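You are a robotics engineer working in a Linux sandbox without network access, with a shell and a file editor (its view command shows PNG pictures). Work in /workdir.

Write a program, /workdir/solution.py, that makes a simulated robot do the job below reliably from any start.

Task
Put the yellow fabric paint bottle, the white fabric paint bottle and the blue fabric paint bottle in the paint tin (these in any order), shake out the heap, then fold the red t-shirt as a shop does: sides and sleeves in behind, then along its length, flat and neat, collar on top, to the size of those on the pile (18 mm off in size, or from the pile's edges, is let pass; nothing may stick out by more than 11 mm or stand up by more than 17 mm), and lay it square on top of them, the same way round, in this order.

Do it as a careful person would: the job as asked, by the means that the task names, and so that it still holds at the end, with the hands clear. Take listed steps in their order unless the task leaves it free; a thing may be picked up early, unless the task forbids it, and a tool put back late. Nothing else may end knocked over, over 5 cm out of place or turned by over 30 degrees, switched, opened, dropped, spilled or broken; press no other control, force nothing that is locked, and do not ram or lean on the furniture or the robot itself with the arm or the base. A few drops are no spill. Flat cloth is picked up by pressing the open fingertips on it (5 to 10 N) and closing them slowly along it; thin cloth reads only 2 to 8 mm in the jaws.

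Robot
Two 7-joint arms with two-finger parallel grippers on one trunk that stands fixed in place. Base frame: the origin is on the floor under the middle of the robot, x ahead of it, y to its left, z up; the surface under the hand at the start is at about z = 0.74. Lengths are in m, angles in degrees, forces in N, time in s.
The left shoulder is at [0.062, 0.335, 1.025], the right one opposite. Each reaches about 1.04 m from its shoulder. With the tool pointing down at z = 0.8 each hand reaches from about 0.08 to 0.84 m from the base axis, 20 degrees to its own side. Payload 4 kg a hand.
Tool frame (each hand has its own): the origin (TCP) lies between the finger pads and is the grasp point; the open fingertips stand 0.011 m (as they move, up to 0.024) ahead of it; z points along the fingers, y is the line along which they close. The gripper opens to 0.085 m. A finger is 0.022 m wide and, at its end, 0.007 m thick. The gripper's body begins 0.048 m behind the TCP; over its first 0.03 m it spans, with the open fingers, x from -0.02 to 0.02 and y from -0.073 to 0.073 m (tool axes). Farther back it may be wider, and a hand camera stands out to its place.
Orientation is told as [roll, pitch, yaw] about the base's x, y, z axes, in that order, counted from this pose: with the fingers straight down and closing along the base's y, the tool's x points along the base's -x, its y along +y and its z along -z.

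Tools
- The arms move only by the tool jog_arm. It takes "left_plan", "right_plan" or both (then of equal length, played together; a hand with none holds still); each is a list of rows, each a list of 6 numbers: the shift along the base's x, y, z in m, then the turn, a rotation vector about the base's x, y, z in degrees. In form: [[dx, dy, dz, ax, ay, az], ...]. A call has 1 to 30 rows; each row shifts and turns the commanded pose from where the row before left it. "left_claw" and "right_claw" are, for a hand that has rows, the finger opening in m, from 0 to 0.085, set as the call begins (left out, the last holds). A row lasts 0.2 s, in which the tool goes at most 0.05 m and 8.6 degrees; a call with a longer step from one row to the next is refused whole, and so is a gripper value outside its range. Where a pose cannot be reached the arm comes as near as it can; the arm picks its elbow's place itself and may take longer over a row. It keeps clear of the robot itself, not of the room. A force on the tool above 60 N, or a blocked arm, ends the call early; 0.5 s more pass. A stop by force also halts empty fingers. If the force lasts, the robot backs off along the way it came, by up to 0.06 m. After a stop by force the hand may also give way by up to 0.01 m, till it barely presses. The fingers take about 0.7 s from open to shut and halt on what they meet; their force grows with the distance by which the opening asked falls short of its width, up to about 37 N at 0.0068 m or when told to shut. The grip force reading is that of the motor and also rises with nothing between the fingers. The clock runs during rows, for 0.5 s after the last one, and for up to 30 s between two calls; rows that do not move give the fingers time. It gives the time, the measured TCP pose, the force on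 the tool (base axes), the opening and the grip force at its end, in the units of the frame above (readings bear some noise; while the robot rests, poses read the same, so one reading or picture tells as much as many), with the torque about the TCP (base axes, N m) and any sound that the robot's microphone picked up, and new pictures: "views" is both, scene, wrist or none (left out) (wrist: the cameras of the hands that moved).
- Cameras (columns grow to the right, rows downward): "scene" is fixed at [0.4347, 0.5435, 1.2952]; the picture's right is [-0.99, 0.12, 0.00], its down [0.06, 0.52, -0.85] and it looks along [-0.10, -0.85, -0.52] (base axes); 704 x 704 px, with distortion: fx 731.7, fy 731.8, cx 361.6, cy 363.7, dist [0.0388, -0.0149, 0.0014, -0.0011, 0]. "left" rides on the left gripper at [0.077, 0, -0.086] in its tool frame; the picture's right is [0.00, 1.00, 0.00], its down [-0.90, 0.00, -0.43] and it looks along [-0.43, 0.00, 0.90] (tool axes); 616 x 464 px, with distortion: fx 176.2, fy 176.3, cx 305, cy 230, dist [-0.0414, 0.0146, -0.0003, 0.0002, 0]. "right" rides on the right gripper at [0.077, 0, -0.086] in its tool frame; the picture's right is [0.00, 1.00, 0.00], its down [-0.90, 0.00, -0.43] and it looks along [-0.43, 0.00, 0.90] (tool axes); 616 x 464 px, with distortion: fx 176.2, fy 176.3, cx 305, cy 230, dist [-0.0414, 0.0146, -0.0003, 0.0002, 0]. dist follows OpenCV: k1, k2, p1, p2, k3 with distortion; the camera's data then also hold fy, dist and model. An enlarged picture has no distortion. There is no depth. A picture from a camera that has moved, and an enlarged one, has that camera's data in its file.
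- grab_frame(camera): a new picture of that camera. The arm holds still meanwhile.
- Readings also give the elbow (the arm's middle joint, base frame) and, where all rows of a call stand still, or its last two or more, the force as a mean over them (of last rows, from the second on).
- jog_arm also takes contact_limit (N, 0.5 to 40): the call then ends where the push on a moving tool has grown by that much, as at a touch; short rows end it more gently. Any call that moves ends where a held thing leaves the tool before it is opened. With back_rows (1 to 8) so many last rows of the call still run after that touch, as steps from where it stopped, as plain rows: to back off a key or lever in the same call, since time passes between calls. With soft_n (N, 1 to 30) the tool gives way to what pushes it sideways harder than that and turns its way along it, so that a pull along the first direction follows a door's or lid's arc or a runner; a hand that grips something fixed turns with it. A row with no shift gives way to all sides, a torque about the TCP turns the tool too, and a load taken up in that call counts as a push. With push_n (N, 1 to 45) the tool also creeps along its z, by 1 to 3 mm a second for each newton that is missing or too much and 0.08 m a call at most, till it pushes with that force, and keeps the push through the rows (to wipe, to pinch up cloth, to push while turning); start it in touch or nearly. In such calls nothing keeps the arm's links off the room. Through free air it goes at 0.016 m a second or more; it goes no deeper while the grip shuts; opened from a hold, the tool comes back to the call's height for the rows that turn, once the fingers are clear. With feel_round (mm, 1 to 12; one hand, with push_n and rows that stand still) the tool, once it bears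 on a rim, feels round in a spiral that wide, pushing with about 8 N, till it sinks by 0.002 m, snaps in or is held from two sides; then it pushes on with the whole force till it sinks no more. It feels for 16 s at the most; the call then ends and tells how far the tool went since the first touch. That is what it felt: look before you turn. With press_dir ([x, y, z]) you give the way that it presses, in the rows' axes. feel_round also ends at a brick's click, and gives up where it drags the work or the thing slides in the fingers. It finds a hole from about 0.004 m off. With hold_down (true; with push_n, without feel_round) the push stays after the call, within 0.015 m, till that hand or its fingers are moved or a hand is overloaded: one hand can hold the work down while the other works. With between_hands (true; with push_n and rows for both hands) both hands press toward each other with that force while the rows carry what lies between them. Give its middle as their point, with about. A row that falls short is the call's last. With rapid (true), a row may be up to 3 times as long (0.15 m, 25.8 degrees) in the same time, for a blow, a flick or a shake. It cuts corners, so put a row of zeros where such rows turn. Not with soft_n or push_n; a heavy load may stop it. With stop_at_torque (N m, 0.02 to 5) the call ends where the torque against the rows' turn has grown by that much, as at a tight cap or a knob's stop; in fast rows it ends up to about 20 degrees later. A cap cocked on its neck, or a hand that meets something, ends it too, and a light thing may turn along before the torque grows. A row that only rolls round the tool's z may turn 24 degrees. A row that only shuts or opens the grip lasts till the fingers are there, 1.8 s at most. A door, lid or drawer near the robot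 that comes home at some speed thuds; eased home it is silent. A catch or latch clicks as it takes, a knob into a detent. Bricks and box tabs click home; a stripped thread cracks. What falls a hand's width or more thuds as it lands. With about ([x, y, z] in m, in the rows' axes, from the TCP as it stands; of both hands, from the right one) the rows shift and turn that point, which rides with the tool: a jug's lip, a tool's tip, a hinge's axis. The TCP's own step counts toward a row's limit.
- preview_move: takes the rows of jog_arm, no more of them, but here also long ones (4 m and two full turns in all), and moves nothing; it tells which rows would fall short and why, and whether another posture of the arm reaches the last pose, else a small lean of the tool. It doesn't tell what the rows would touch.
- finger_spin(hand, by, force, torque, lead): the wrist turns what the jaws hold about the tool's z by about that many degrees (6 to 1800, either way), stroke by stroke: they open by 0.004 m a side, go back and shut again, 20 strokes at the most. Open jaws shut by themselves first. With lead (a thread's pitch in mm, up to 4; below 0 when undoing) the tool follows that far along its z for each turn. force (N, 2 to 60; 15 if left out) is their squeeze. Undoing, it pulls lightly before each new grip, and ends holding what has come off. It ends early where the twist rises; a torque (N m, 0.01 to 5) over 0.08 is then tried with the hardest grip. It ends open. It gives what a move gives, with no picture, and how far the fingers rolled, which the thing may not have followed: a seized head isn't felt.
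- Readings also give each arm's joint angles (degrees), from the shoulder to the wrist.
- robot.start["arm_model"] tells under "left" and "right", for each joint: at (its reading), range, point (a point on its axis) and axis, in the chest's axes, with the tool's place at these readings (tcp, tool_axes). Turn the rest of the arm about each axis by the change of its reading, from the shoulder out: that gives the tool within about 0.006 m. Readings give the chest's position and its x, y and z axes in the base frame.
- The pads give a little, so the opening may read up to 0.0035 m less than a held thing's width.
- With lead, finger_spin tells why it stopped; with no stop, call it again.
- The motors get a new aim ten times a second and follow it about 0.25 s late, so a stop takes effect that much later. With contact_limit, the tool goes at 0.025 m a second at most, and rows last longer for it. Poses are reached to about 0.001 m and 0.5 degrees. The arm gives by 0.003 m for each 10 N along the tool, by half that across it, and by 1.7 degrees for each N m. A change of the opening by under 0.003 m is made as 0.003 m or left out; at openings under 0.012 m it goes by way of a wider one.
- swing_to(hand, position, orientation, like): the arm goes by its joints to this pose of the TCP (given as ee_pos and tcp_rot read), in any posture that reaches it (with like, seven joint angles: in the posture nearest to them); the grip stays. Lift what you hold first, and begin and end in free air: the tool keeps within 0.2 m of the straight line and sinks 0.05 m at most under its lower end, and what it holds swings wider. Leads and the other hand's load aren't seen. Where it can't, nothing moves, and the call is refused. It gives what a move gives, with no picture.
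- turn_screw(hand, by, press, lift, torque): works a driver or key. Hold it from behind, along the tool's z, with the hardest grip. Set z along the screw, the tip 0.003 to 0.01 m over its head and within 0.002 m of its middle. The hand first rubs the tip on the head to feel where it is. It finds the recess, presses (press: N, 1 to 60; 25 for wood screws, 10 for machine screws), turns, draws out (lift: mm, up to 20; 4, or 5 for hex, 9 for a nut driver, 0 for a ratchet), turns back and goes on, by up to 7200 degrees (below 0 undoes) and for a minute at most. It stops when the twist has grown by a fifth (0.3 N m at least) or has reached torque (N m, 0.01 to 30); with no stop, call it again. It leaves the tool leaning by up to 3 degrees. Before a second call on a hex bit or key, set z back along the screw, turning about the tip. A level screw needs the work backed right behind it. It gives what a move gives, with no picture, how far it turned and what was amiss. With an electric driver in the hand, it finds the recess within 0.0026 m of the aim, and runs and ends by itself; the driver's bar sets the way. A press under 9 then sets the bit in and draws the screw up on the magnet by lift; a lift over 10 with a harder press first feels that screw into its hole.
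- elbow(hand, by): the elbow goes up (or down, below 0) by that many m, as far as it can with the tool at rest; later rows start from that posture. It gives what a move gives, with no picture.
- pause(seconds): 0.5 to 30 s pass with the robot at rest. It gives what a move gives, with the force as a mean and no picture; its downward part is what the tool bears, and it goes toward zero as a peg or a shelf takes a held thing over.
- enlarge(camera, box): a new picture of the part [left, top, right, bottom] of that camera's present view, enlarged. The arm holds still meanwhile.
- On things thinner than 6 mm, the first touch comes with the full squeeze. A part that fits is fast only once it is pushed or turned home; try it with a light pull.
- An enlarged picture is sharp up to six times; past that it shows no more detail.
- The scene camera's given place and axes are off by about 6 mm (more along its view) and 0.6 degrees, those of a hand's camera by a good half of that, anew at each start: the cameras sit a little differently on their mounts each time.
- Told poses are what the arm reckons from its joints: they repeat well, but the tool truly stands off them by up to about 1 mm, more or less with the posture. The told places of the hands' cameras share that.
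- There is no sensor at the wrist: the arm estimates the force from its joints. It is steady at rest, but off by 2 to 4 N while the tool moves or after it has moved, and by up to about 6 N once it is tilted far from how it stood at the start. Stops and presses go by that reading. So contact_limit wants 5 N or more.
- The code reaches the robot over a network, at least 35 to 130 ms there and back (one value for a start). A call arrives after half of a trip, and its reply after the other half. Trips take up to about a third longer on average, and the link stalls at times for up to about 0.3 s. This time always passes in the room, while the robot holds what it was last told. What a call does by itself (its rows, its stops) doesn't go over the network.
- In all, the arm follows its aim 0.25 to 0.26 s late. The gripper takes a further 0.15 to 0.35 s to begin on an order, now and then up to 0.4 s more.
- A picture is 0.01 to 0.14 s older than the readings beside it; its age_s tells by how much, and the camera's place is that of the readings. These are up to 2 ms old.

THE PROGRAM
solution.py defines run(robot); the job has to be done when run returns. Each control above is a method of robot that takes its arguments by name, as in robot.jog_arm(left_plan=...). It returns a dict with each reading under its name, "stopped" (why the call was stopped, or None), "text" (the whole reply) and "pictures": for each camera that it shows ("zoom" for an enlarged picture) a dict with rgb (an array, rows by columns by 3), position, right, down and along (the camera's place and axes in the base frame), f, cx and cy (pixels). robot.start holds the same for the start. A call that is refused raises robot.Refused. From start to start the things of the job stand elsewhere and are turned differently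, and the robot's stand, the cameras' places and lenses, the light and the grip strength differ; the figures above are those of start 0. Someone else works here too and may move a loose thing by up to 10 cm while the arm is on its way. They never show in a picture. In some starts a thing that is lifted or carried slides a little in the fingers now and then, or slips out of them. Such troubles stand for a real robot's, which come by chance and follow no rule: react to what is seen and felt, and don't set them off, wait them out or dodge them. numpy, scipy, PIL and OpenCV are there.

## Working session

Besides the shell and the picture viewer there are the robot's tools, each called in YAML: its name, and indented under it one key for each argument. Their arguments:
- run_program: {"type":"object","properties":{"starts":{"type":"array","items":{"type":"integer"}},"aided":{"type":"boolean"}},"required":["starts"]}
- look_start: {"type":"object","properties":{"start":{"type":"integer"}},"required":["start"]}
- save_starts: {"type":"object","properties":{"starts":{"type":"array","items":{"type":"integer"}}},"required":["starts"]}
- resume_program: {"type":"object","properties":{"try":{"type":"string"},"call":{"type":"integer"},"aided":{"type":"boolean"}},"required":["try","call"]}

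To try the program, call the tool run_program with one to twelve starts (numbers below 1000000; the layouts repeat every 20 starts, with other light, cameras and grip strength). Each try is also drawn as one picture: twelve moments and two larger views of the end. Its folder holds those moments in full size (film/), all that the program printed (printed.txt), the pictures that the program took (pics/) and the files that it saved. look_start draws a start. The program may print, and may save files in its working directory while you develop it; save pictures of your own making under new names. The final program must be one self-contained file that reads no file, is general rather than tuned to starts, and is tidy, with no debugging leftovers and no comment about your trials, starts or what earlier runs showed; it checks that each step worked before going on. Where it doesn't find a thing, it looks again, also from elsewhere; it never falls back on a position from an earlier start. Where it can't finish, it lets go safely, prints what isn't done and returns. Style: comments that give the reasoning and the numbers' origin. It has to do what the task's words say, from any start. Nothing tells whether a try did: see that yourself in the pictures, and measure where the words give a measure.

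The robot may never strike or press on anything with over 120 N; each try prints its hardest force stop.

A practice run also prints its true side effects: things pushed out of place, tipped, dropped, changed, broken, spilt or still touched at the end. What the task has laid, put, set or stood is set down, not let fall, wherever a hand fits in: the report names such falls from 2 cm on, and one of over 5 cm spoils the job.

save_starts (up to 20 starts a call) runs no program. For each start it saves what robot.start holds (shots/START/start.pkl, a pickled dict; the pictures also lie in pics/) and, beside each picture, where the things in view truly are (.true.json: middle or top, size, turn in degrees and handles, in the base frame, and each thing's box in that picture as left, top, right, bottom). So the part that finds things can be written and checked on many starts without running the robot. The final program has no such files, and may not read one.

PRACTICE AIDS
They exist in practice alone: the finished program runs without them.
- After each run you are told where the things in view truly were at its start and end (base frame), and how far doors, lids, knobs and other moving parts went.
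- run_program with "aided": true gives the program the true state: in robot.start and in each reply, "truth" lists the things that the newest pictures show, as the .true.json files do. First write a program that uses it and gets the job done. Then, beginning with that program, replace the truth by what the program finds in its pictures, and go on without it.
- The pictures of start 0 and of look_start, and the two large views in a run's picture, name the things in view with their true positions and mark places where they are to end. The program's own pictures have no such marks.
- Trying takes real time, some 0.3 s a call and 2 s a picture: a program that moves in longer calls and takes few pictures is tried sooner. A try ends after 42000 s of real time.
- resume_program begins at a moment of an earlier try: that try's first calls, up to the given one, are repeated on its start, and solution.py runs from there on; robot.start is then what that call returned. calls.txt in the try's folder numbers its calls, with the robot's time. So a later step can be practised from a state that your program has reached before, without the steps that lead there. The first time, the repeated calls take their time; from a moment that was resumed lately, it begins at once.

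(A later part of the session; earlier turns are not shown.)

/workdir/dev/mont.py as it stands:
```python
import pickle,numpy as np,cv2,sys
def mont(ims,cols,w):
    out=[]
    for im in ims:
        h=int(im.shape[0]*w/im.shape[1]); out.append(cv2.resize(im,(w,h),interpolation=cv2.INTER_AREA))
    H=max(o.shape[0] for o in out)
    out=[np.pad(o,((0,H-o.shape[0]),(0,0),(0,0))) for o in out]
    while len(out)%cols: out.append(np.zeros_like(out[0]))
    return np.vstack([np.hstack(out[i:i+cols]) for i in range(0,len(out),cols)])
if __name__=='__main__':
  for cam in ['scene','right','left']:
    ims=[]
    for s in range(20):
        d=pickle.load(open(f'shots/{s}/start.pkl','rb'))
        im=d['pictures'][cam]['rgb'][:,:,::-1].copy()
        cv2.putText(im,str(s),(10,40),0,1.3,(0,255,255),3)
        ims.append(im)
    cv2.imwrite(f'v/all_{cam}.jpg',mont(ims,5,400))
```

```bash
cd /workdir && cat dev/tv.py dev/st.py dev/crop.py dev/m.py dev/fit.py; ls runs/008_start6 runs/008_start6/pics | head -150; cat runs/008_start6/log.txt | cut -c1-260 | head -220
```

```text
"""tv.py out cols width files... : rectified top views"""
import sys; sys.path.insert(0,'/workdir/dev')
from cam import *; from mont import mont
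ims=[]
for f in sys.argv[4:]:
    im=topview(load(f),0.745,(0.2,1.0),(-0.75,0.15),0.9/int(sys.argv[3])); cv2.putText(im,f.split('/')[1][2:]+'/'+f.split('/')[-1][:-4],(30,35),0,0.6,(0,255,255),2); ims.append(im)
cv2.imwrite(sys.argv[1],mont(ims,int(sys.argv[2]),int(sys.argv[3])),[1,88])
"""st.py run starts : survey pictures (wide zooms from the right camera)"""
import sys,glob,json
for s in sys.argv[2:]:
    for f in sorted(glob.glob(f'runs/{sys.argv[1]}_start{s}/pics/*_zoom.json')):
        j=json.load(open(f))
        if j['f']<350 and j['position'][2]>1.2: print(f[:-4]+'png')
"""crop.py out cols width file:x,y,half ... : rectified crops about a table point"""
import sys; sys.path.insert(0,'/workdir/dev')
from cam import *; from mont import mont
ims=[]; W=int(sys.argv[3])
for a in sys.argv[4:]:
    f,b=a.split(':'); x,y,h,*z=map(float,b.split(','))
    im=topview(load(f),z[0] if z else 0.745,(x-h,x+h),(y-h,y+h),2*h/W); cv2.putText(im,f.split('/')[1][2:]+'/'+f.split('/')[-1][:-4],(30,35),0,0.6,(0,255,255),2); ims.append(im)
cv2.imwrite(sys.argv[1],mont(ims,int(sys.argv[2]),W),[1,88])
import sys,cv2,numpy as np,os
sys.path.insert(0,os.path.dirname(__file__))
from mont import mont
out,cols,w=sys.argv[1],int(sys.argv[2]),int(sys.argv[3])
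ims=[]
for f in sys.argv[4:]:
    im=cv2.imread(f); cv2.putText(im,'/'.join(f.split('/')[-3:]).replace('pics/','').replace('.png',''),(5,20),0,0.6,(0,255,255),2); ims.append(im)
cv2.imwrite(out,mont(ims,cols,w),[1,88])
"""fit.py out cols pics... : draw the fitted pattern"""
import sys,time; sys.path.insert(0,'/workdir/dev')
from cam import load; from mont import mont
exec(''.join(open('/workdir/src/'+f).read() for f in('a_head.py','b_view.py','c_shape.py')))
ims=[]
for f in sys.argv[3:]:
    p=load(f); t=time.time(); v=top_view(p,0.745); s=Shirt(v).match(); L=s.lie
    print(f[5:].replace('pics/','')[:-9],'area %.3f fit %.2f'%(s.mask.sum()*CELL**2,s.fits.mean()),'%.1fs'%(time.time()-t),L.hem.round(3),round(L.axis,1),*[n+' %.1f/%.1f'%(s.shows(q),s.shows(q*[1,-1])) for n,q in(('hem',HEM),('cuff',CUFF),('sh',SHOULDER),('neck',NECK))])
    im=cv2.resize(v[:,:,::-1],None,fx=2,fy=2,interpolation=cv2.INTER_CUBIC)
    px=lambda q:tuple(int(x) for x in((q-ORIGIN)/CELL*2+0.5)[::-1])
    for q,ok in list(zip(EDGE,s.fits))[::2]: cv2.circle(im,px(L.place(q)),2,(0,255,255) if ok else (255,100,0),-1)
    im=np.ascontiguousarray(im[::-1,::-1][110:-50,170:-280]); cv2.putText(im,f[5:].replace('pics/','')[:-4]+' %.2f'%s.fits.mean(),(5,28),0,1,(0,255,255),2); ims.append(im)
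cv2.imwrite(sys.argv[1],mont(ims,int(sys.argv[2]),min(830,1600//int(sys.argv[2]))),[1,88])
runs/008_start6:
calls.txt
film
film.png
log.txt
pics
printed.txt
solution.py

runs/008_start6/pics:
000_left.json
000_left.png
000_right.json
000_right.png
000_scene.json
000_scene.png
005_right.json
005_right.png
006_left.json
006_left.png
036_zoom.json
036_zoom.png
040_right.json
040_right.png
046_zoom.json
046_zoom.png
049_left.json
049_left.png
051_left.json
051_left.png
051_right.json
051_right.png
051_scene.json
051_scene.png
052_left.json
052_left.png
052_right.json
052_right.png
057_zoom.json
057_zoom.png
061_right.json
061_right.png
067_zoom.json
067_zoom.png
071_left.json
071_left.png
072_left.json
072_left.png
072_right.json
072_right.png
072_scene.json
072_scene.png
074_scene.json
074_scene.png
075_left.json
075_left.png
075_right.json
075_right.png
075_scene.json
075_scene.png
076_left.json
076_left.png
076_right.json
076_right.png
079_zoom.json
079_zoom.png
083_left.json
083_left.png
083_right.json
083_right.png
084_left.json
084_left.png
084_right.json
084_right.png
084_scene.json
084_scene.png
087_scene.json
087_scene.png
088_left.json
088_left.png
088_right.json
088_right.png
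088_scene.json
088_scene.png
089_left.json
089_left.png
089_right.json
089_right.png
092_zoom.json
092_zoom.png
093_zoom.json
093_zoom.png
094_scene.json
094_scene.png
095_zoom.json
095_zoom.png
096_scene.json
096_scene.png
099_left.json
099_left.png
099_right.json
099_right.png
101_left.json
101_left.png
101_right.json
101_right.png
101_scene.json
101_scene.png
102_left.json
102_left.png
102_right.json
102_right.png
105_zoom.json
105_zoom.png
109_left.json
109_left.png
109_right.json
109_right.png
110_left.json
110_left.png
110_right.json
110_right.png
110_scene.json
110_scene.png
111_left.json
111_left.png
111_right.json
111_right.png
115_zoom.json
115_zoom.png
116_zoom.json
116_zoom.png
117_scene.json
117_scene.png
120_left.json
120_left.png
120_right.json
120_right.png
121_left.json
121_left.png
121_right.json
121_right.png
121_scene.json
121_scene.png
122_left.json
122_left.png
122_right.json
122_right.png
125_zoom.json
125_zoom.png
      shirt [[0.497, -0.43, 0.742], [0.467, -0.385, 0.742], [0.475, -0.252, 0.741], [0.548, -0.376, 0.745]] [0.492, -0.328, 0.798] 0.16 0.859 
1 swing t=7.7 real=18   | l [0.5, 0.2, 1.024] F[-1.9, 0.7, -1.0] w0.0853
2 swing t=18.5 real=46   | r [0.45, -0.68, 1.074] F[-0.6, 1.9, -0.1] w0.0853
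3 grab_frame right
4 grab_frame left
5 jog_a t=21.3 real=56 {'left_claw': 0.06}  | l [0.494, 0.042, 0.79] F[-1.2, 0.0, -0.9] w0.0605
6 jog_a t=22.9 real=61 {'left_claw': 0.026}  | l [0.494, 0.042, 0.79] F[-1.9, 0.2, -1.5] w0.03
7 jog_a t=24.4 real=67   | l [0.362, 0.034, 0.79] F[-1.1, 0.7, -2.1] w0.0295
8 jog_a t=25.6 real=71 {'left_claw': 0.046}  | l [0.362, 0.034, 0.79] F[-0.8, 0.6, -1.5] w0.0455
9 jog_a t=26.5 real=74   | l [0.363, 0.033, 0.87] F[-1.1, 0.9, -2.0] w0.0455
10 jog_a t=28.2 real=78 {'left_claw': 0.06}  | l [0.505, -0.046, 0.789] F[-1.3, 1.1, -2.2] w0.0607
11 jog_a t=29.8 real=83 {'left_claw': 0.026}  | l [0.505, -0.046, 0.789] F[-1.3, 0.3, -1.6] w0.03
12 jog_a t=31.8 real=93   | l [0.364, -0.006, 0.79] F[-2.4, 0.2, -1.5] w0.03
13 jog_a t=32.9 real=96 {'left_claw': 0.046}  | l [0.364, -0.006, 0.79] F[-2.6, 0.3, -1.9] w0.0455
14 jog_a t=33.9 real=98   | l [0.365, -0.006, 0.87] F[-2.5, -0.5, -1.8] w0.0455
15 jog_a t=36.0 real=104 {'left_claw': 0.06}  | l [0.582, 0.002, 0.79] F[-1.8, 0.1, -1.5] w0.0595
16 jog_a t=37.7 real=110 {'left_claw': 0.026}  | l [0.582, 0.002, 0.79] F[-1.8, 0.0, -0.8] w0.03
17 jog_a t=39.8 real=119   | l [0.366, -0.046, 0.79] F[-1.9, -0.1, -1.9] w0.03
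18 jog_a t=40.9 real=122 {'left_claw': 0.046}  | l [0.367, -0.046, 0.79] F[-1.9, -0.2, -1.9] w0.0455
19 jog_a t=42.0 real=125   | l [0.367, -0.046, 0.87] F[-1.7, 0.7, -1.3] w0.0455
20 jog_a t=44.4 real=132   | l [0.501, 0.2, 1.023] F[-1.3, 0.3, -2.6] w0.0455
21 jog_a t=46.4 real=136 {'right_claw': 0.022}  | r [0.442, -0.552, 0.786] F[-3.5, 1.1, 1.1] w0.0225
22 jog_a t=47.5 real=139 {'contact_limit': 8}  | r [0.444, -0.55, 0.77] F[-0.9, 0.2, 0.5] w0.0225
23 jog_a t=48.8 real=146 {'right_claw': 0}  | r [0.443, -0.551, 0.772] F[-0.7, 0.9, 3.5] w0.0047
24 jog_a t=50.6 real=156   | r [0.39, -0.736, 0.772] F[-2.4, 5.1, 3.2] w0.0047
25 jog_a t=51.9 real=161 {'right_claw': 0.022}  | r [0.39, -0.737, 0.77] F[-1.6, 1.5, 0.4] w0.022
26 jog_a t=53.2 real=164   | r [0.39, -0.737, 0.881] F[-0.4, 0.5, -0.4] w0.022
27 jog_a t=55.5 real=170 {'left_claw': 0.085, 'right_claw': 0.085}  | l [0.5, 0.2, 1.024] F[-0.9, 2.3, -1.2] w0.0853 | r [0.517, -0.33, 1.173] F[-2.8, 1.4, -0.3] w0.0848
28 enlarge right
STATE area 0.028 fit 0.12 [ 0.163 -0.186] -4.6 hem 0.0/0.0 cuff 0.0/0.5 sh 0.0/0.7 neck 0.0/0.0 False [np.int64(0), np.int64(0)]
OP heap [ 0.47434513 -0.3603355 ] [ 0.458 -0.242] 0.11945900878899228
29 jog_a t=59.8 real=203 {'right_claw': 0.05}  | r [0.477, -0.271, 0.769] F[-0.6, 2.6, 0.9] w0.05
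      shirt [[0.497, -0.43, 0.742], [0.467, -0.385, 0.742], [0.475, -0.252, 0.741], [0.548, -0.376, 0.745]] [0.492, -0.327, 0.797] 0.16 0.858 
30 jog_a t=60.9 real=254 {'push_n': 7}  | r [0.478, -0.272, 0.764] F[-2.2, 2.3, 8.0] w0.0508
      shirt [[0.497, -0.43, 0.742], [0.467, -0.385, 0.742], [0.475, -0.252, 0.741], [0.548, -0.376, 0.745]] [0.492, -0.326, 0.797] 0.16 0.858 
31 jog_a t=64.0 real=407 {'push_n': 7, 'right_claw': 0}  | r [0.478, -0.272, 0.768] F[-3.5, 0.1, 7.9] w0.004
      shirt [[0.497, -0.43, 0.742], [0.467, -0.385, 0.742], [0.483, -0.251, 0.744], [0.548, -0.376, 0.745]] [0.495, -0.324, 0.795] 0.15 0.857 
32 jog_a t=67.3 real=495   | l [0.5, 0.3, 1.074] F[-1.4, -0.3, -1.5] w0.0853 | r [0.661, -0.058, 1.403] F[0.0, 2.0, -0.3] w0.004
      shirt [[0.664, -0.064, 0.868], [0.705, -0.097, 1.031], [0.679, -0.034, 1.401], [0.712, -0.153, 0.926]] [0.744, -0.043, 1.169] 0.11 1.407 
33 jog_a t=69.4 real=545   | r [0.662, -0.058, 1.402] F[-1.3, 2.3, -0.6] w0.004
      shirt [[0.68, -0.063, 0.865], [0.713, -0.089, 1.03], [0.68, -0.034, 1.401], [0.744, -0.135, 0.925]] [0.734, -0.025, 1.17] 0.1 1.406 
34 jog_a t=74.3 real=669   | l [0.595, -0.045, 1.004] F[-2.0, 0.2, -1.8] w0.0853 | r [0.55, -0.62, 0.865] F[-1.5, 1.3, 1.2] w0.004
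      shirt [[0.635, -0.163, 0.751], [0.608, -0.368, 0.756], [0.557, -0.6, 0.842], [0.643, -0.324, 0.744]] [0.672, -0.529, 0.742] 0.41 0.862 
35 enlarge left
      shirt [[0.635, -0.163, 0.751], [0.608, -0.368, 0.756], [0.558, -0.6, 0.842], [0.643, -0.324, 0.744]] [0.672, -0.529, 0.742] 0.41 0.862 
tail [ 0.648 -0.162] [ 0.64398072 -0.18363373] 0.4573705482239841
36 jog_a t=77.7 real=763 {'left_claw': 0.05}  | l [0.628, -0.334, 0.771] F[-1.6, -0.7, 7.6] w0.05
      shirt [[0.634, -0.164, 0.751], [0.613, -0.37, 0.747], [0.558, -0.6, 0.842], [0.647, -0.327, 0.742]] [0.673, -0.531, 0.742] 0.41 0.862 
37 jog_a t=78.8 real=811 {'push_n': 7}  | l [0.628, -0.334, 0.771] F[-2.0, -0.5, 6.4] w0.0505
      shirt [[0.634, -0.164, 0.751], [0.613, -0.37, 0.747], [0.558, -0.6, 0.842], [0.647, -0.328, 0.742]] [0.673, -0.531, 0.742] 0.41 0.862 
38 jog_a t=82.2 real=998 {'push_n': 7, 'left_claw': 0}  | l [0.628, -0.336, 0.773] F[-3.2, -0.4, 7.8] w0.0085
      shirt [[0.643, -0.18, 0.751], [0.629, -0.364, 0.747], [0.558, -0.599, 0.842], [0.64, -0.338, 0.742]] [0.674, -0.536, 0.742] 0.37 0.862 
39 jog_a t=83.9 real=1093  stopped in row 5 (left hand): the held thing left the tool; the commanded pose is now the measured one | l [0.577, -0.216, 0.975] F[-1.2, 0.7, -0.5] w0.0 | r [0.47, -0.692, 0.987] F[-1.9, 1.1, 0.1] w0.004
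      shirt [[0.562, -0.769, 0.785], [0.499, -0.675, 0.755], [0.475, -0.671, 0.965], [0.552, -0.551, 0.749]] [0.529, -0.733, 0.757] 0.19 0.984 
SLIPPED
40 jog_a t=86.2 real=1166 {'left_claw': 0.06, 'right_claw': 0.06}  | l [0.577, -0.218, 0.975] F[-0.7, 0.4, -1.4] w0.0607 | r [0.469, -0.693, 0.987] F[-2.5, 1.2, 0.4] w0.06
      shirt [[0.561, -0.769, 0.781], [0.499, -0.675, 0.754], [0.477, -0.6, 0.783], [0.552, -0.551, 0.749]] [0.529, -0.732, 0.755] 0.2 0.83 
41 jog_a t=87.0 real=1171   | l [0.569, -0.21, 1.016] F[-2.3, 0.6, -2.6] w0.0607 | r [0.47, -0.693, 1.031] F[-1.6, 2.3, -0.4] w0.0595
42 jog_a t=89.9 real=1182 {'left_claw': 0.085, 'right_claw': 0.085}  | l [0.501, 0.2, 1.027] F[-2.4, -0.1, -2.4] w0.0853 | r [0.517, -0.33, 1.175] F[-3.1, 1.5, 0.7] w0.0853
43 swing t=93.2 real=1195   | r [0.518, -0.33, 1.174] F[-0.5, 0.4, 0.0] w0.0853
reset [33.8, 21.0, 55.9, 64.5, -19.1, 98.0, 16.1] [0.1, 16.7, 0.3, 63.4, 0.0, 94.9, 0.1]
44 enlarge right
STATE area 0.041 fit 0.17 [ 0.129 -0.596] -31.9 hem 0.0/0.0 cuff 0.8/0.0 sh 0.5/0.0 neck 0.5/0.5 False [np.int64(0), np.int64(0)]
OP heap [ 0.49533346 -0.69206842] [ 0.55  -0.544] 0.15783753220655666
45 jog_a t=96.7 real=1223 {'right_claw': 0.05}  | r [0.482, -0.62, 0.769] F[-1.5, 1.1, 2.9] w0.0508
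      shirt [[0.567, -0.759, 0.793], [0.499, -0.675, 0.752], [0.463, -0.597, 0.77], [0.552, -0.55, 0.75]] [0.529, -0.732, 0.755] 0.19 0.822 
46 jog_a t=97.8 real=1263 {'push_n': 7}  | r [0.482, -0.62, 0.769] F[-0.9, 2.7, 6.2] w0.0508
      shirt [[0.566, -0.76, 0.792], [0.499, -0.675, 0.752], [0.462, -0.597, 0.77], [0.553, -0.55, 0.75]] [0.529, -0.732, 0.755] 0.19 0.822 
47 jog_a t=100.4 real=1360 {'push_n': 7, 'right_claw': 0}  | r [0.482, -0.62, 0.772] F[-1.3, -0.1, 7.5] w0.0088
      shirt [[0.587, -0.741, 0.791], [0.501, -0.676, 0.752], [0.462, -0.599, 0.772], [0.551, -0.543, 0.755]] [0.529, -0.732, 0.755] 0.18 0.821 
48 jog_a t=104.0 real=1506   | l [0.5, 0.3, 1.074] F[-0.7, 0.3, -2.5] w0.0853 | r [0.662, -0.057, 1.402] F[-1.7, 1.0, -1.3] w0.008
      shirt [[0.738, -0.137, 1.307], [0.716, -0.067, 1.296], [0.645, -0.035, 1.396], [0.668, 0.036, 1.241]] [0.673, -0.107, 1.198] 0.13 1.414 
49 jog_a t=106.1 real=1607   | r [0.662, -0.057, 1.402] F[-2.0, 2.7, -2.2] w0.008
      shirt [[0.735, -0.137, 1.305], [0.715, -0.068, 1.295], [0.646, -0.035, 1.396], [0.655, 0.002, 1.235]] [0.668, -0.114, 1.198] 0.12 1.413 
50 jog_a t=111.0 real=1762   | l [0.595, -0.045, 1.003] F[-3.1, 1.3, -1.4] w0.0853 | r [0.551, -0.619, 0.865] F[-1.6, 2.2, -0.6] w0.0075
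      shirt [[0.623, -0.682, 0.756], [0.588, -0.563, 0.769], [0.533, -0.597, 0.867], [0.545, -0.476, 0.749]] [0.54, -0.598, 0.742] 0.17 0.886 
51 enlarge left
tail [ 0.614 -0.468] [ 0.60174372 -0.48604523] 0.17427078465200016
52 jog_a t=114.7 real=1914 {'left_claw': 0.05}  | l [0.537, -0.482, 0.764] F[-1.2, -0.5, 5.5] w0.05
      shirt [[0.622, -0.682, 0.755], [0.588, -0.56, 0.769], [0.533, -0.596, 0.867], [0.546, -0.476, 0.749]] [0.54, -0.598, 0.742] 0.17 0.886 
53 jog_a t=116.9 real=2040 {'push_n': 7}  | l [0.54, -0.482, 0.764] F[-4.6, 1.4, 5.8] w0.048
      shirt [[0.622, -0.682, 0.756], [0.588, -0.56, 0.769], [0.533, -0.596, 0.867], [0.548, -0.476, 0.749]] [0.54, -0.598, 0.742] 0.17 0.886 
54 jog_a t=119.2 real=2159 {'push_n': 7, 'left_claw': 0}  | l [0.541, -0.485, 0.766] F[-2.0, 0.3, 7.7] w0.004
      shirt [[0.622, -0.682, 0.756], [0.588, -0.561, 0.769], [0.533, -0.596, 0.867], [0.541, -0.484, 0.75]] [0.54, -0.598, 0.742] 0.16 0.886 
55 jog_a t=122.5 real=2279   | l [0.276, -0.131, 1.174] F[-2.8, -9.3, -0.4] w0.0032 | r [0.28, -0.607, 1.183] F[-1.7, 11.7, -0.6] w0.0035
      shirt [[0.322, -0.279, 0.841], [0.281, -0.573, 0.857], [0.268, -0.578, 1.182], [0.272, -0.123, 1.161]] [0.234, -0.4, 1.181] 0.18 1.202 
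56 jog_a t=124.1 real=2332   | l [0.275, -0.131, 1.174] F[-2.0, -7.9, -0.5] w0.0032 | r [0.28, -0.606, 1.183] F[-1.0, 10.0, 0.0] w0.0035
      shirt [[0.305, -0.274, 0.839], [0.252, -0.571, 0.857], [0.269, -0.578, 1.182], [0.272, -0.123, 1.161]] [0.233, -0.4, 1.18] 0.16 1.202 
57 grab_frame scene
      shirt [[0.305, -0.275, 0.838], [0.251, -0.571, 0.857], [0.269, -0.578, 1.182], [0.272, -0.123, 1.161]] [0.233, -0.399, 1.181] 0.16 1.202 
58 jog_a t=127.4 real=2457   | l [0.675, -0.131, 0.779] F[-1.9, -8.5, -1.2] w0.0035 | r [0.681, -0.608, 0.778] F[-1.5, 10.5, -0.9] w0.0035
      shirt [[0.386, -0.252, 0.742], [0.389, -0.569, 0.749], [0.669, -0.58, 0.777], [0.673, -0.125, 0.765]] [0.643, -0.401, 0.795] 0.62 0.812 
59 jog_a t=130.5 real=2580 {'left_claw': 0.04, 'right_claw': 0.04}  | l [0.671, -0.138, 0.78] F[-3.2, -0.5, -1.6] w0.0405 | r [0.681, -0.605, 0.777] F[-1.6, 3.2, 0.5] w0.0405
      shirt [[0.382, -0.251, 0.742], [0.399, -0.569, 0.749], [0.631, -0.636, 0.759], [0.682, -0.128, 0.745]] [0.616, -0.382, 0.748] 0.65 0.781 
60 jog_a t=131.3 real=2589   | l [0.671, -0.119, 0.818] F[-2.8, -0.4, -2.3] w0.0405 | r [0.678, -0.615, 0.821] F[-2.0, 2.1, -2.2] w0.0405
      shirt [[0.382, -0.251, 0.742], [0.399, -0.569, 0.749], [0.631, -0.636, 0.759], [0.682, -0.128, 0.744]] [0.616, -0.382, 0.748] 0.65 0.781 
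61 jog_a t=133.7 real=2595 {'left_claw': 0.085, 'right_claw': 0.085}  | l [0.5, 0.2, 1.026] F[-2.0, 0.6, -1.4] w0.0853 | r [0.518, -0.329, 1.175] F[-1.5, 2.3, 1.1] w0.0853
62 enlarge right
STATE area 0.120 fit 0.43 [ 0.378 -0.409] 2.3 hem 0.8/0.7 cuff 0.0/0.0 sh 0.0/0.0 neck 0.0/0.0 True [np.int64(248), np.int64(0)]
OP hem
63 jog_a t=138.1 real=2617 {'left_claw': 0.04, 'right_claw': 0.04}  | l [0.397, -0.264, 0.768] F[-2.8, 0.6, -1.7] w0.04 | r [0.404, -0.554, 0.768] F[-2.0, 1.7, -1.4] w0.0405
      shirt [[0.382, -0.249, 0.742], [0.401, -0.572, 0.751], [0.631, -0.636, 0.759], [0.682, -0.128, 0.744]] [0.616, -0.382, 0.748] 0.65 0.781 
64 jog_a t=139.2 real=2641 {'push_n': 7}  | l [0.4, -0.264, 0.764] F[-2.2, 1.9, 4.6] w0.0408 | r [0.407, -0.554, 0.764] F[-2.8, 2.4, 7.8] w0.0415
      shirt [[0.383, -0.248, 0.742], [0.402, -0.572, 0.752], [0.631, -0.636, 0.759], [0.682, -0.128, 0.744]] [0.616, -0.382, 0.748] 0.65 0.781 
65 jog_a t=144.8 real=2777 {'push_n': 7, 'left_claw': 0, 'right_claw': 0}  | l [0.401, -0.266, 0.766] F[-1.1, 0.8, 7.0] w0.004 | r [0.407, -0.555, 0.766] F[-0.6, 0.8, 7.5] w0.0032
      shirt [[0.399, -0.249, 0.741], [0.406, -0.557, 0.755], [0.621, -0.642, 0.757], [0.682, -0.133, 0.744]] [0.608, -0.385, 0.748] 0.65 0.78 
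66 jog_a t=148.6 real=2880   | l [0.842, -0.186, 1.266] F[-2.1, -1.1, -1.4] w0.0035 | r [0.852, -0.485, 1.281] F[-2.0, 1.8, -1.2] w0.0032
      shirt [[0.869, -0.189, 1.251], [0.861, -0.49, 1.274], [0.849, -0.526, 0.888], [0.817, -0.183, 0.912]] [0.843, -0.33, 0.822] 0.12 1.281 
67 jog_a t=150.3 real=2935   | l [0.841, -0.186, 1.266] F[-2.2, -2.1, -0.6] w0.0035 | r [0.852, -0.486, 1.28] F[-2.1, 2.7, -0.3] w0.0032
      shirt [[0.869, -0.189, 1.251], [0.861, -0.49, 1.273], [0.853, -0.529, 0.889], [0.865, -0.167, 0.908]] [0.846, -0.328, 0.822] 0.12 1.28 
68 jog_a t=152.1 real=2983   | l [0.842, -0.186, 1.266] F[-2.6, -1.8, -1.0] w0.0035 | r [0.852, -0.485, 1.281] F[-0.5, 1.4, -0.8] w0.0032
      shirt [[0.869, -0.189, 1.251], [0.861, -0.49, 1.274], [0.855, -0.528, 0.889], [0.853, -0.174, 0.908]] [0.852, -0.329, 0.821] 0.12 1.281 
69 grab_frame scene
      shirt [[0.869, -0.189, 1.25], [0.861, -0.49, 1.273], [0.855, -0.528, 0.888], [0.851, -0.173, 0.907]] [0.853, -0.33, 0.821] 0.11 1.28 
70 jog_a t=156.8 real=3096   | l [0.328, -0.22, 0.776] F[-2.3, 0.0, -0.9] w0.0035 | r [0.339, -0.509, 0.776] F[-1.4, 3.9, -0.2] w0.0032
      shirt [[0.333, -0.203, 0.753], [0.341, -0.511, 0.765], [0.697, -0.528, 0.741], [0.64, -0.196, 0.749]] [0.783, -0.337, 0.742] 0.88 0.775 
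71 jog_a t=158.1 real=3123 {'left_claw': 0.04, 'right_claw': 0.04}  | l [0.328, -0.22, 0.776] F[-1.4, 0.2, -2.1] w0.0405 | r [0.339, -0.51, 0.776] F[-1.3, 3.4, 0.4] w0.04
      shirt [[0.317, -0.199, 0.742], [0.331, -0.521, 0.756], [0.697, -0.528, 0.741], [0.64, -0.196, 0.749]] [0.783, -0.337, 0.742] 0.89 0.769 
72 jog_a t=159.2 real=3137   | l [0.32, -0.221, 0.821] F[-2.3, 0.5, -1.5] w0.0405 | r [0.331, -0.51, 0.821] F[-0.8, 3.4, 0.2] w0.04
      shirt [[0.317, -0.199, 0.742], [0.331, -0.523, 0.757], [0.697, -0.528, 0.741], [0.64, -0.196, 0.749]] [0.783, -0.337, 0.742] 0.89 0.769 
73 jog_a t=161.9 real=3146 {'left_claw': 0.085, 'right_claw': 0.085}  | l [0.5, 0.2, 1.024] F[-2.2, 0.5, -0.6] w0.0853 | r [0.518, -0.33, 1.173] F[-3.3, 1.4, 1.6] w0.0853
74 enlarge right
STATE area 0.164 fit 0.74 [ 0.317 -0.364] 2.7 hem 0.9/0.9 cuff 0.0/0.0 sh 0.9/1.0 neck 1.0/1.0 True [np.int64(820), np.int64(914)]
75 enlarge right
76 grab_frame scene
77 enlarge right
78 grab_frame scene
79 jog_a t=167.9 real=3185 {'left_claw': 0.03, 'right_claw': 0.03}  | l [0.357, -0.493, 0.768] F[0.2, 1.5, -1.2] w0.0295 | r [0.664, -0.551, 0.768] F[-3.1, 2.6, 0.8] w0.0305
      shirt [[0.317, -0.199, 0.742], [0.331, -0.521, 0.754], [0.699, -0.53, 0.741], [0.64, -0.196, 0.749]] [0.783, -0.337, 0.742] 0.9 0.768 
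80 jog_a t=169.0 real=3211 {'push_n': 7}  | l [0.36, -0.499, 0.766] F[-2.1, 1.9, 3.6] w0.03 | r [0.665, -0.551, 0.767] F[-3.2, 2.8, 7.1] w0.0307
      shirt [[0.316, -0.198, 0.742], [0.334, -0.526, 0.755], [0.7, -0.53, 0.741], [0.64, -0.196, 0.749]] [0.783, -0.337, 0.742] 0.9 0.768 
81 jog_a t=174.6 real=3388 {'push_n': 7, 'left_claw': 0, 'right_claw': 0}  | l [0.362, -0.506, 0.767] F[-1.7, 2.1, 7.4] w0.004 | r [0.666, -0.55, 0.768] F[-2.7, 1.5, 6.8] w0.0035
      shirt [[0.31, -0.202, 0.742], [0.347, -0.525, 0.757], [0.701, -0.543, 0.741], [0.64, -0.197, 0.749]] [0.781, -0.339, 0.742] 0.9 0.767 
82 jog_a t=176.8 real=3509   | l [0.353, -0.425, 0.769] F[-0.8, -1.5, 5.0] w0.0035 | r [0.653, -0.358, 0.771] F[-1.8, 1.7, -0.3] w0.0035
      shirt [[0.31, -0.194, 0.742], [0.337, -0.448, 0.757], [0.687, -0.384, 0.755], [0.64, -0.197, 0.749]] [0.776, -0.344, 0.742] 0.72 0.778 
83 jog_a t=179.4 real=3672 {'left_claw': 0.03, 'right_claw': 0.03}  | l [0.353, -0.424, 0.769] F[-1.7, 0.7, 1.6] w0.0295 | r [0.653, -0.357, 0.772] F[-0.1, 3.0, 1.5] w0.0307
      shirt [[0.31, -0.194, 0.742], [0.328, -0.454, 0.752], [0.687, -0.38, 0.757], [0.64, -0.197, 0.749]] [0.775, -0.344, 0.742] 0.71 0.775 
84 jog_a t=180.4 real=3699   | l [0.343, -0.404, 0.799] F[-1.9, 2.0, -1.3] w0.0295 | r [0.653, -0.34, 0.811] F[-1.0, 2.5, -1.6] w0.0305
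      shirt [[0.31, -0.194, 0.742], [0.324, -0.445, 0.754], [0.687, -0.379, 0.758], [0.64, -0.197, 0.749]] [0.775, -0.344, 0.742] 0.71 0.774 
85 jog_a t=183.2 real=3715 {'left_claw': 0.085, 'right_claw': 0.085}  | l [0.501, 0.2, 1.024] F[-2.8, 0.6, -0.4] w0.0853 | r [0.517, -0.331, 1.173] F[-2.3, 1.4, 1.2] w0.0848
      shirt [[0.31, -0.194, 0.742], [0.324, -0.446, 0.754], [0.687, -0.379, 0.758], [0.64, -0.197, 0.749]] [0.775, -0.344, 0.742] 0.71 0.774 
86 enlarge right
SIDE area 0.129 fit 0.47 [ 0.308 -0.367] 2.2 hem 0.9/0.0 cuff 0.0/0.0 sh 0.9/0.1 neck 1.0/1.0 edges [[0.174, 0.172, 0.172, 0.209, 0.194], [-0.089, -0.092, -0.104, -0.106, -0.109]]
87 jog_a t=186.9 real=3756 {'left_claw': 0.03, 'right_claw': 0.03}  | l [0.594, -0.164, 0.77] F[-2.7, -0.3, -1.9] w0.03 | r [0.347, -0.204, 0.768] F[-0.2, 1.0, 0.2] w0.0295
      shirt [[0.308, -0.194, 0.742], [0.324, -0.445, 0.754], [0.687, -0.379, 0.758], [0.639, -0.197, 0.749]] [0.775, -0.344, 0.742] 0.71 0.774 
88 jog_a t=188.0 real=3793 {'push_n': 7}  | l [0.596, -0.165, 0.766] F[-5.1, 1.7, 5.0] w0.0305 | r [0.347, -0.204, 0.766] F[-2.7, 0.5, 6.7] w0.03
      shirt [[0.308, -0.194, 0.742], [0.324, -0.445, 0.754], [0.687, -0.379, 0.758], [0.64, -0.198, 0.749]] [0.775, -0.344, 0.742] 0.71 0.774 
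89 jog_a t=190.3 real=3900 {'push_n': 7, 'left_claw': 0, 'right_claw': 0}  | l [0.597, -0.167, 0.766] F[-1.9, -3.0, 7.1] w0.0035 | r [0.348, -0.205, 0.766] F[-1.8, 0.5, 6.8] w0.0035
      shirt [[0.312, -0.206, 0.75], [0.324, -0.445, 0.754], [0.687, -0.379, 0.758], [0.639, -0.194, 0.749]] [0.774, -0.343, 0.742] 0.7 0.775 
90 jog_a t=192.6 real=4134   | l [0.595, -0.311, 0.77] F[-1.2, -1.0, 4.8] w0.0035 | r [0.351, -0.314, 0.772] F[-2.0, 1.9, -1.3] w0.0035
      shirt [[0.316, -0.306, 0.753], [0.324, -0.445, 0.754], [0.687, -0.379, 0.758], [0.598, -0.259, 0.762]] [0.774, -0.343, 0.742] 0.53 0.786 
91 jog_a t=194.0 real=4211 {'right_claw': 0.03, 'left_claw': 0.03}  | l [0.595, -0.31, 0.772] F[-2.9, 1.6, 2.6] w0.0305 | r [0.351, -0.314, 0.773] F[-2.0, 2.0, 0.3] w0.0305
      shirt [[0.317, -0.293, 0.751], [0.326, -0.446, 0.755], [0.686, -0.376, 0.758], [0.599, -0.252, 0.761]] [0.775, -0.343, 0.742] 0.54 0.786 
92 jog_a t=194.8 real=4233   | l [0.585, -0.298, 0.808] F[-2.3, -0.1, -2.4] w0.0295 | r [0.353, -0.331, 0.812] F[-2.0, 0.6, -2.1] w0.0305
      shirt [[0.315, -0.298, 0.748], [0.326, -0.446, 0.755], [0.686, -0.376, 0.758], [0.599, -0.248, 0.76]] [0.775, -0.343, 0.742] 0.54 0.785 
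93 jog_a t=197.1 real=4243 {'left_claw': 0.085, 'right_claw': 0.085}  | l [0.5, 0.198, 1.028] F[-3.0, 0.2, -0.2] w0.0853 | r [0.517, -0.33, 1.174] F[-2.3, 1.2, -0.7] w0.0853
94 swing t=199.9 real=4249   | r [0.518, -0.33, 1.174] F[-0.6, 0.7, 0.6] w0.0853
reset [-27.9, 22.1, -46.8, 62.2, 17.1, 96.9, -13.2] [-0.1, 16.6, 0.1, 63.4, -0.1, 94.8, 0.3]
95 enlarge right
SIDE area 0.099 fit 0.23 [ 0.306 -0.365] 3.3 hem 0.0/0.0 cuff 0.0/0.0 sh 0.1/0.2 neck 0.7/0.7 edges [[0.107, 0.108, 0.105, 0.109, 0.11], [-0.092, -0.095, -0.109, -0.112, -0.119]]
STRIP [ 0.54  -0.345] 0.0 [0.484 0.23 ]
96 enlarge right
97 grab_frame scene
98 jog_a t=203.8 real=4276 {'left_claw': 0.03, 'right_claw': 0.03}  | l [0.31, -0.256, 0.771] F[-1.3, 1.1, -0.5] w0.03 | r [0.321, -0.427, 0.77] F[-2.0, 1.6, 1.0] w0.0305
      shirt [[0.314, -0.298, 0.749], [0.331, -0.446, 0.757], [0.686, -0.376, 0.758], [0.599, -0.248, 0.76]] [0.775, -0.343, 0.742] 0.55 0.785 
99 jog_a t=204.9 real=4297 {'push_n': 7}  | l [0.311, -0.26, 0.768] F[-1.2, 3.2, 5.0] w0.03 | r [0.321, -0.426, 0.767] F[-1.7, 0.5, 5.5] w0.0305
      shirt [[0.314, -0.302, 0.752], [0.333, -0.442, 0.758], [0.686, -0.376, 0.758], [0.599, -0.248, 0.76]] [0.775, -0.343, 0.742] 0.54 0.785 
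100 jog_a t=206.7 real=4333 {'push_n': 7, 'left_claw': 0, 'right_claw': 0}  | l [0.313, -0.26, 0.769] F[-0.3, 2.4, 6.4] w0.0027 | r [0.321, -0.427, 0.767] F[0.4, -0.4, 7.3] w0.0015
      shirt [[0.305, -0.302, 0.76], [0.324, -0.444, 0.758], [0.683, -0.376, 0.758], [0.593, -0.247, 0.76]] [0.771, -0.34, 0.742] 0.55 0.785 
101 jog_a t=211.2 real=4443   | l [0.723, -0.251, 0.776] F[-1.4, 0.9, 0.2] w0.0025 | r [0.73, -0.426, 0.785] F[-3.0, 0.5, 0.1] w0.0015
      shirt [[0.717, -0.291, 0.783], [0.719, -0.437, 0.772], [0.69, -0.376, 0.756], [0.632, -0.238, 0.764]] [0.774, -0.341, 0.742] 0.3 0.794 
102 jog_a t=212.4 real=4473 {'left_claw': 0.03, 'right_claw': 0.03}  | l [0.723, -0.251, 0.776] F[-1.7, -0.1, 1.4] w0.0305 | r [0.73, -0.426, 0.786] F[-2.8, 0.5, 0.1] w0.0295
      shirt [[0.732, -0.301, 0.772], [0.707, -0.437, 0.77], [0.689, -0.376, 0.757], [0.625, -0.24, 0.763]] [0.77, -0.336, 0.742] 0.3 0.793 
103 jog_a t=213.2 real=4494   | l [0.714, -0.23, 0.809] F[-2.4, -0.3, -1.0] w0.0305 | r [0.731, -0.431, 0.829] F[-3.0, 0.6, -2.4] w0.0295
      shirt [[0.741, -0.307, 0.751], [0.727, -0.421, 0.766], [0.688, -0.375, 0.757], [0.62, -0.241, 0.763]] [0.769, -0.334, 0.742] 0.3 0.793 
104 jog_a t=216.3 real=4515 {'left_claw': 0.085, 'right_claw': 0.085}  | l [0.503, 0.2, 1.027] F[-1.0, -0.5, -0.5] w0.0853 | r [0.518, -0.33, 1.174] F[-2.9, 1.1, 0.0] w0.0853
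      shirt [[0.741, -0.306, 0.751], [0.727, -0.422, 0.767], [0.688, -0.375, 0.756], [0.62, -0.241, 0.763]] [0.769, -0.334, 0.742] 0.3 0.793 
105 enlarge right
PACKET [ 0.64930856 -0.34261074] 0.6902788281440735 [0.25622237 0.22889905]
106 enlarge right
107 grab_frame scene
108 jog_a t=219.8 real=4528 {'right_claw': 0.022}  | r [0.389, -0.736, 0.787] F[-2.1, 2.5, 0.7] w0.022
109 jog_a t=221.0 real=4531 {'contact_limit': 8}  | r [0.39, -0.738, 0.772] F[-0.9, 2.0, 0.4] w0.022
110 jog_a t=222.1 real=4536 {'right_claw': 0}  | r [0.391, -0.737, 0.772] F[-1.2, 0.6, 1.7] w0.0053
111 jog_a t=228.8 real=4573   | r [0.36, -0.717, 0.771] F[-1.9, -2.0, 2.3] w0.0047
112 jog_a t=231.4 real=4602   | r [0.36, -0.478, 0.771] F[-4.4, 2.6, 1.9] w0.0053
113 jog_a t=233.3 real=4609 {'right_claw': 0.022}  | r [0.36, -0.478, 0.77] F[-1.9, 1.7, 0.0] w0.022
114 jog_a t=234.4 real=4612   | r [0.36, -0.478, 0.881] F[-1.6, -0.1, 0.0] w0.022
115 jog_a t=237.9 real=4621 {'left_claw': 0.085, 'right_claw': 0.085}  | l [0.5, 0.2, 1.024] F[-1.4, 1.7, -1.8] w0.0853 | r [0.519, -0.331, 1.174] F[-2.9, 0.9, -1.3] w0.0853
116 enlarge right
pile [ 0.364 -0.345] 0.0 90.0
117 jog_a t=241.5 real=4644 {'left_claw': 0.03, 'right_claw': 0.03}  | l [0.54, -0.255, 0.774] F[-1.9, 2.6, 1.3] w0.03 | r [0.535, -0.426, 0.78] F[-4.6, 0.5, 14.2] w0.0307
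      shirt [[0.74, -0.306, 0.751], [0.726, -0.422, 0.767], [0.688, -0.375, 0.756], [0.619, -0.24, 0.762]] [0.769, -0.334, 0.742] 0.31 0.79 
118 jog_a t=242.7 real=4684 {'push_n': 7}  | l [0.541, -0.256, 0.773] F[-0.9, 3.3, 4.4] w0.03 | r [0.535, -0.426, 0.78] F[-4.0, 1.4, 7.5] w0.0305
      shirt [[0.74, -0.306, 0.751], [0.726, -0.422, 0.767], [0.688, -0.375, 0.756], [0.619, -0.24, 0.762]] [0.769, -0.334, 0.742] 0.31 0.791 
119 jog_a t=245.4 real=4778 {'push_n': 7, 'left_claw': 0, 'right_claw': 0}  | l [0.542, -0.259, 0.773] F[-3.2, 4.0, 6.4] w0.0025 | r [0.534, -0.426, 0.774] F[-3.2, -0.7, 6.6] w0.002
      shirt [[0.732, -0.3, 0.748], [0.721, -0.424, 0.768], [0.687, -0.374, 0.757], [0.612, -0.24, 0.758]] [0.769, -0.335, 0.742] 0.31 0.787 
120 jog_a t=250.0 real=4885   | l [0.232, -0.257, 1.055] F[-1.0, 0.7, -1.1] w0.0025 | r [0.234, -0.424, 1.06] F[-1.8, 1.2, -1.5] w0.002
      shirt [[0.241, -0.232, 0.825], [0.295, -0.402, 0.84], [0.247, -0.401, 0.804], [0.228, -0.239, 0.851]] [0.214, -0.324, 0.77] 0.12 1.048 
121 jog_a t=253.2 real=4979   | l [0.466, -0.258, 0.822] F[-1.5, 1.6, -0.4] w0.0025 | r [0.466, -0.425, 0.824] F[-0.9, 0.5, -0.1] w0.002
      shirt [[0.276, -0.216, 0.756], [0.335, -0.416, 0.793], [0.251, -0.397, 0.788], [0.278, -0.245, 0.79]] [0.227, -0.325, 0.761] 0.34 0.818 
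122 jog_a t=254.6 real=5090 {'left_claw': 0.035, 'right_claw': 0.035}  | l [0.466, -0.258, 0.821] F[0.1, 2.3, -0.8] w0.0352 | r [0.466, -0.425, 0.824] F[-0.7, 0.3, -0.1] w0.0352
      shirt [[0.275, -0.217, 0.755], [0.335, -0.416, 0.793], [0.25, -0.398, 0.788], [0.277, -0.245, 0.79]] [0.228, -0.326, 0.758] 0.34 0.819 
123 jog_a t=256.1 real=5128   | l [0.465, -0.244, 0.862] F[-1.3, 2.6, -0.6] w0.0352 | r [0.465, -0.431, 0.869] F[-1.4, -0.2, -1.2] w0.0352
      shirt [[0.275, -0.217, 0.754], [0.335, -0.416, 0.793], [0.25, -0.398, 0.788], [0.277, -0.245, 0.79]] [0.228, -0.326, 0.759] 0.35 0.82 
124 jog_a t=259.3 real=5138 {'left_claw': 0.085, 'right_claw': 0.085}  | l [0.501, 0.201, 1.024] F[-2.3, -0.3, -1.2] w0.0853 | r [0.518, -0.33, 1.174] F[-1.5, 1.2, -1.5] w0.0853
125 enlarge right
LAID [ 0.348 -0.35 ] 0.0 [0.252 0.256]
126 enlarge right
127 grab_frame scene
```

```bash
cd /workdir && P=runs/008_start6/pics; python3 dev/tv.py v/a.jpg 4 420 $(python3 dev/st.py 008 6); python3 dev/m.py v/b.jpg 3 560 $P/074_scene.png $P/087_scene.png $P/094_scene.png $P/117_scene.png $P/121_scene.png runs/008_start6/pics/12[7-9]_scene.png runs/008_start6/pics/13*_scene.png 2>&1 | tail -1; ls $P | tail -30
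```

```text
AttributeError: 'NoneType' object has no attribute 'shape'
127_scene.json
127_scene.png
137_zoom.json
137_zoom.png
141_left.json
141_left.png
141_right.json
141_right.png
142_left.json
142_left.png
142_right.json
142_right.png
142_scene.json
142_scene.png
143_left.json
143_left.png
143_right.json
143_right.png
143_scene.json
143_scene.png
144_left.json
144_left.png
144_right.json
144_right.png
147_zoom.json
147_zoom.png
148_zoom.json
148_zoom.png
149_scene.json
149_scene.png
```

View /workdir/v/a.jpg

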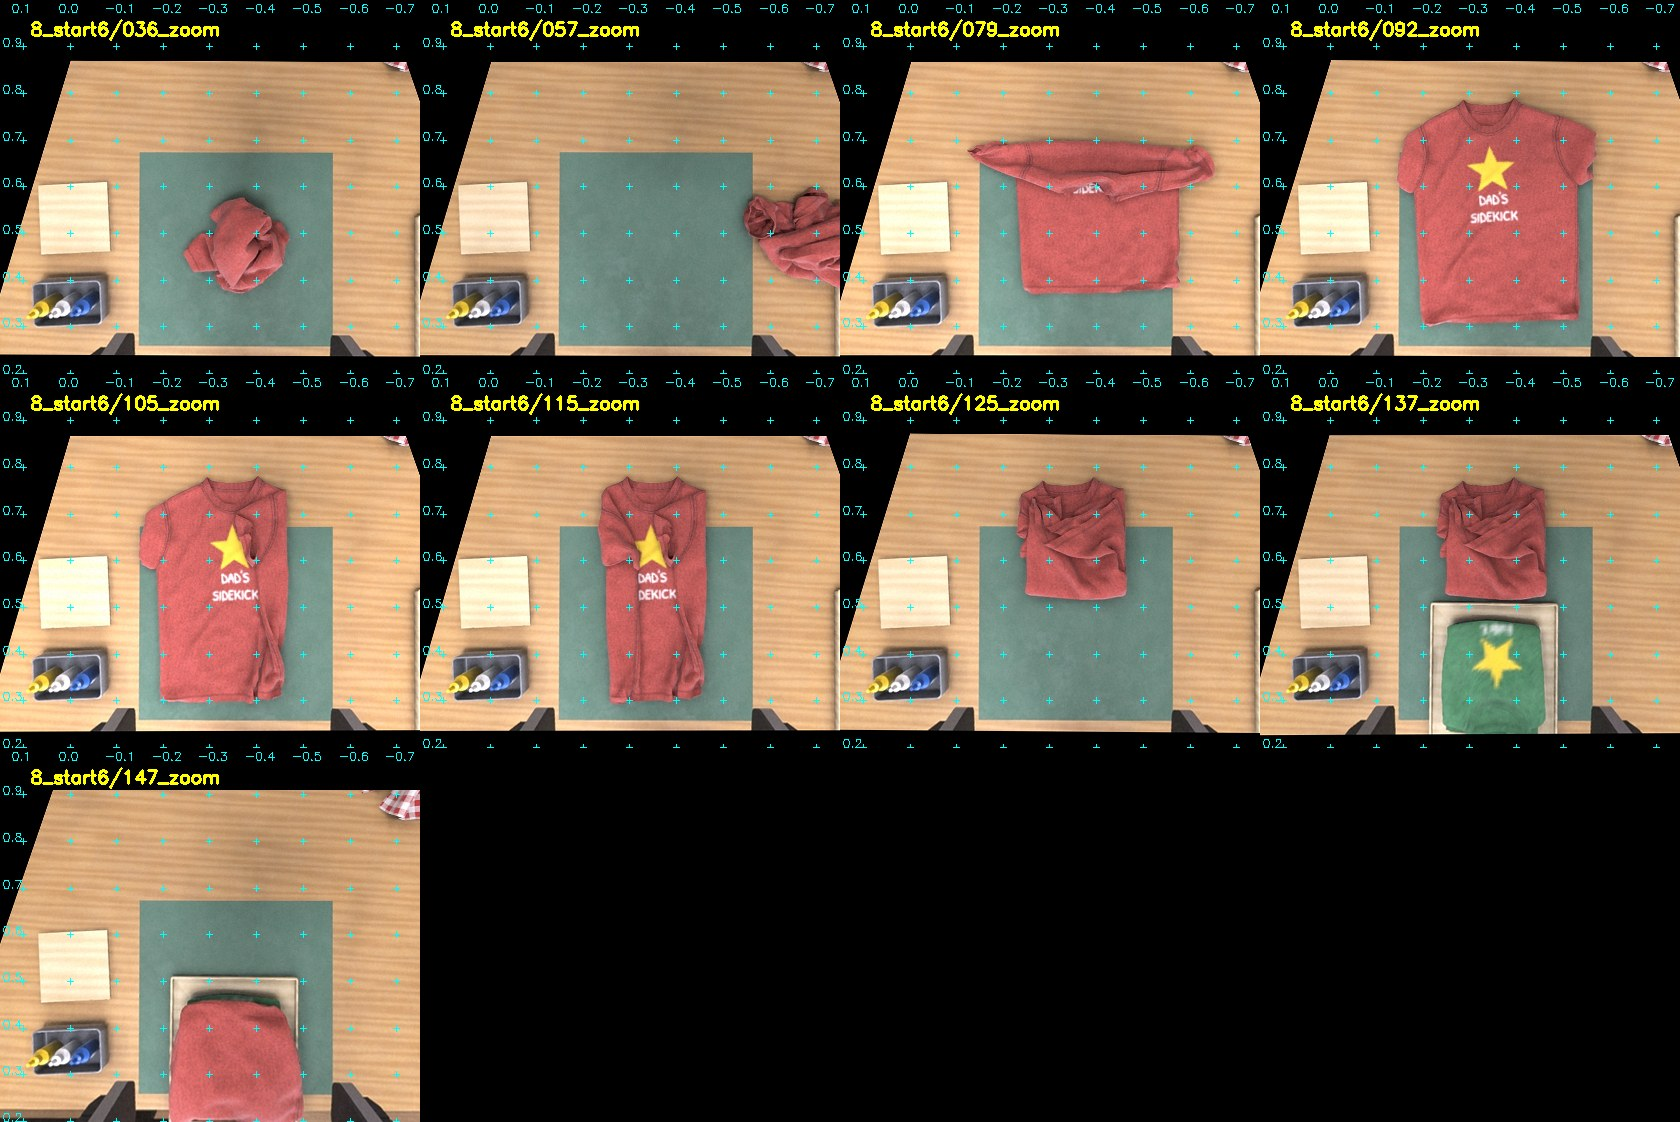

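View /workdir/runs/008_start6/film.png

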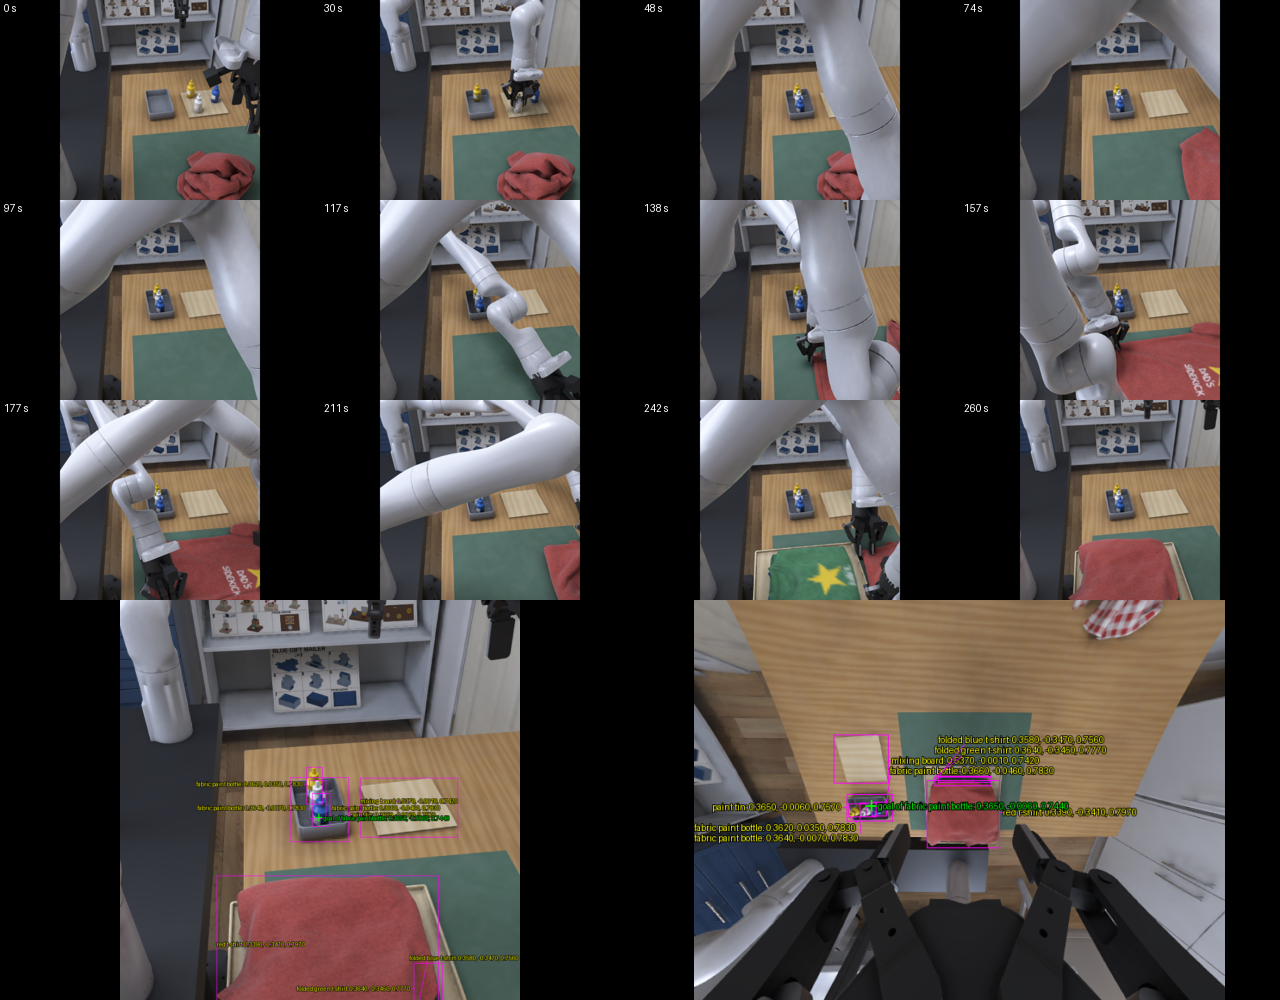

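```bash
cd /workdir && python3 dev/tv.py v/a.jpg 5 340 $(python3 dev/st.py 008 0 1); python3 dev/tv.py v/b.jpg 5 340 $(python3 dev/st.py 008 7 2 5)
```

```text
(no output)
```

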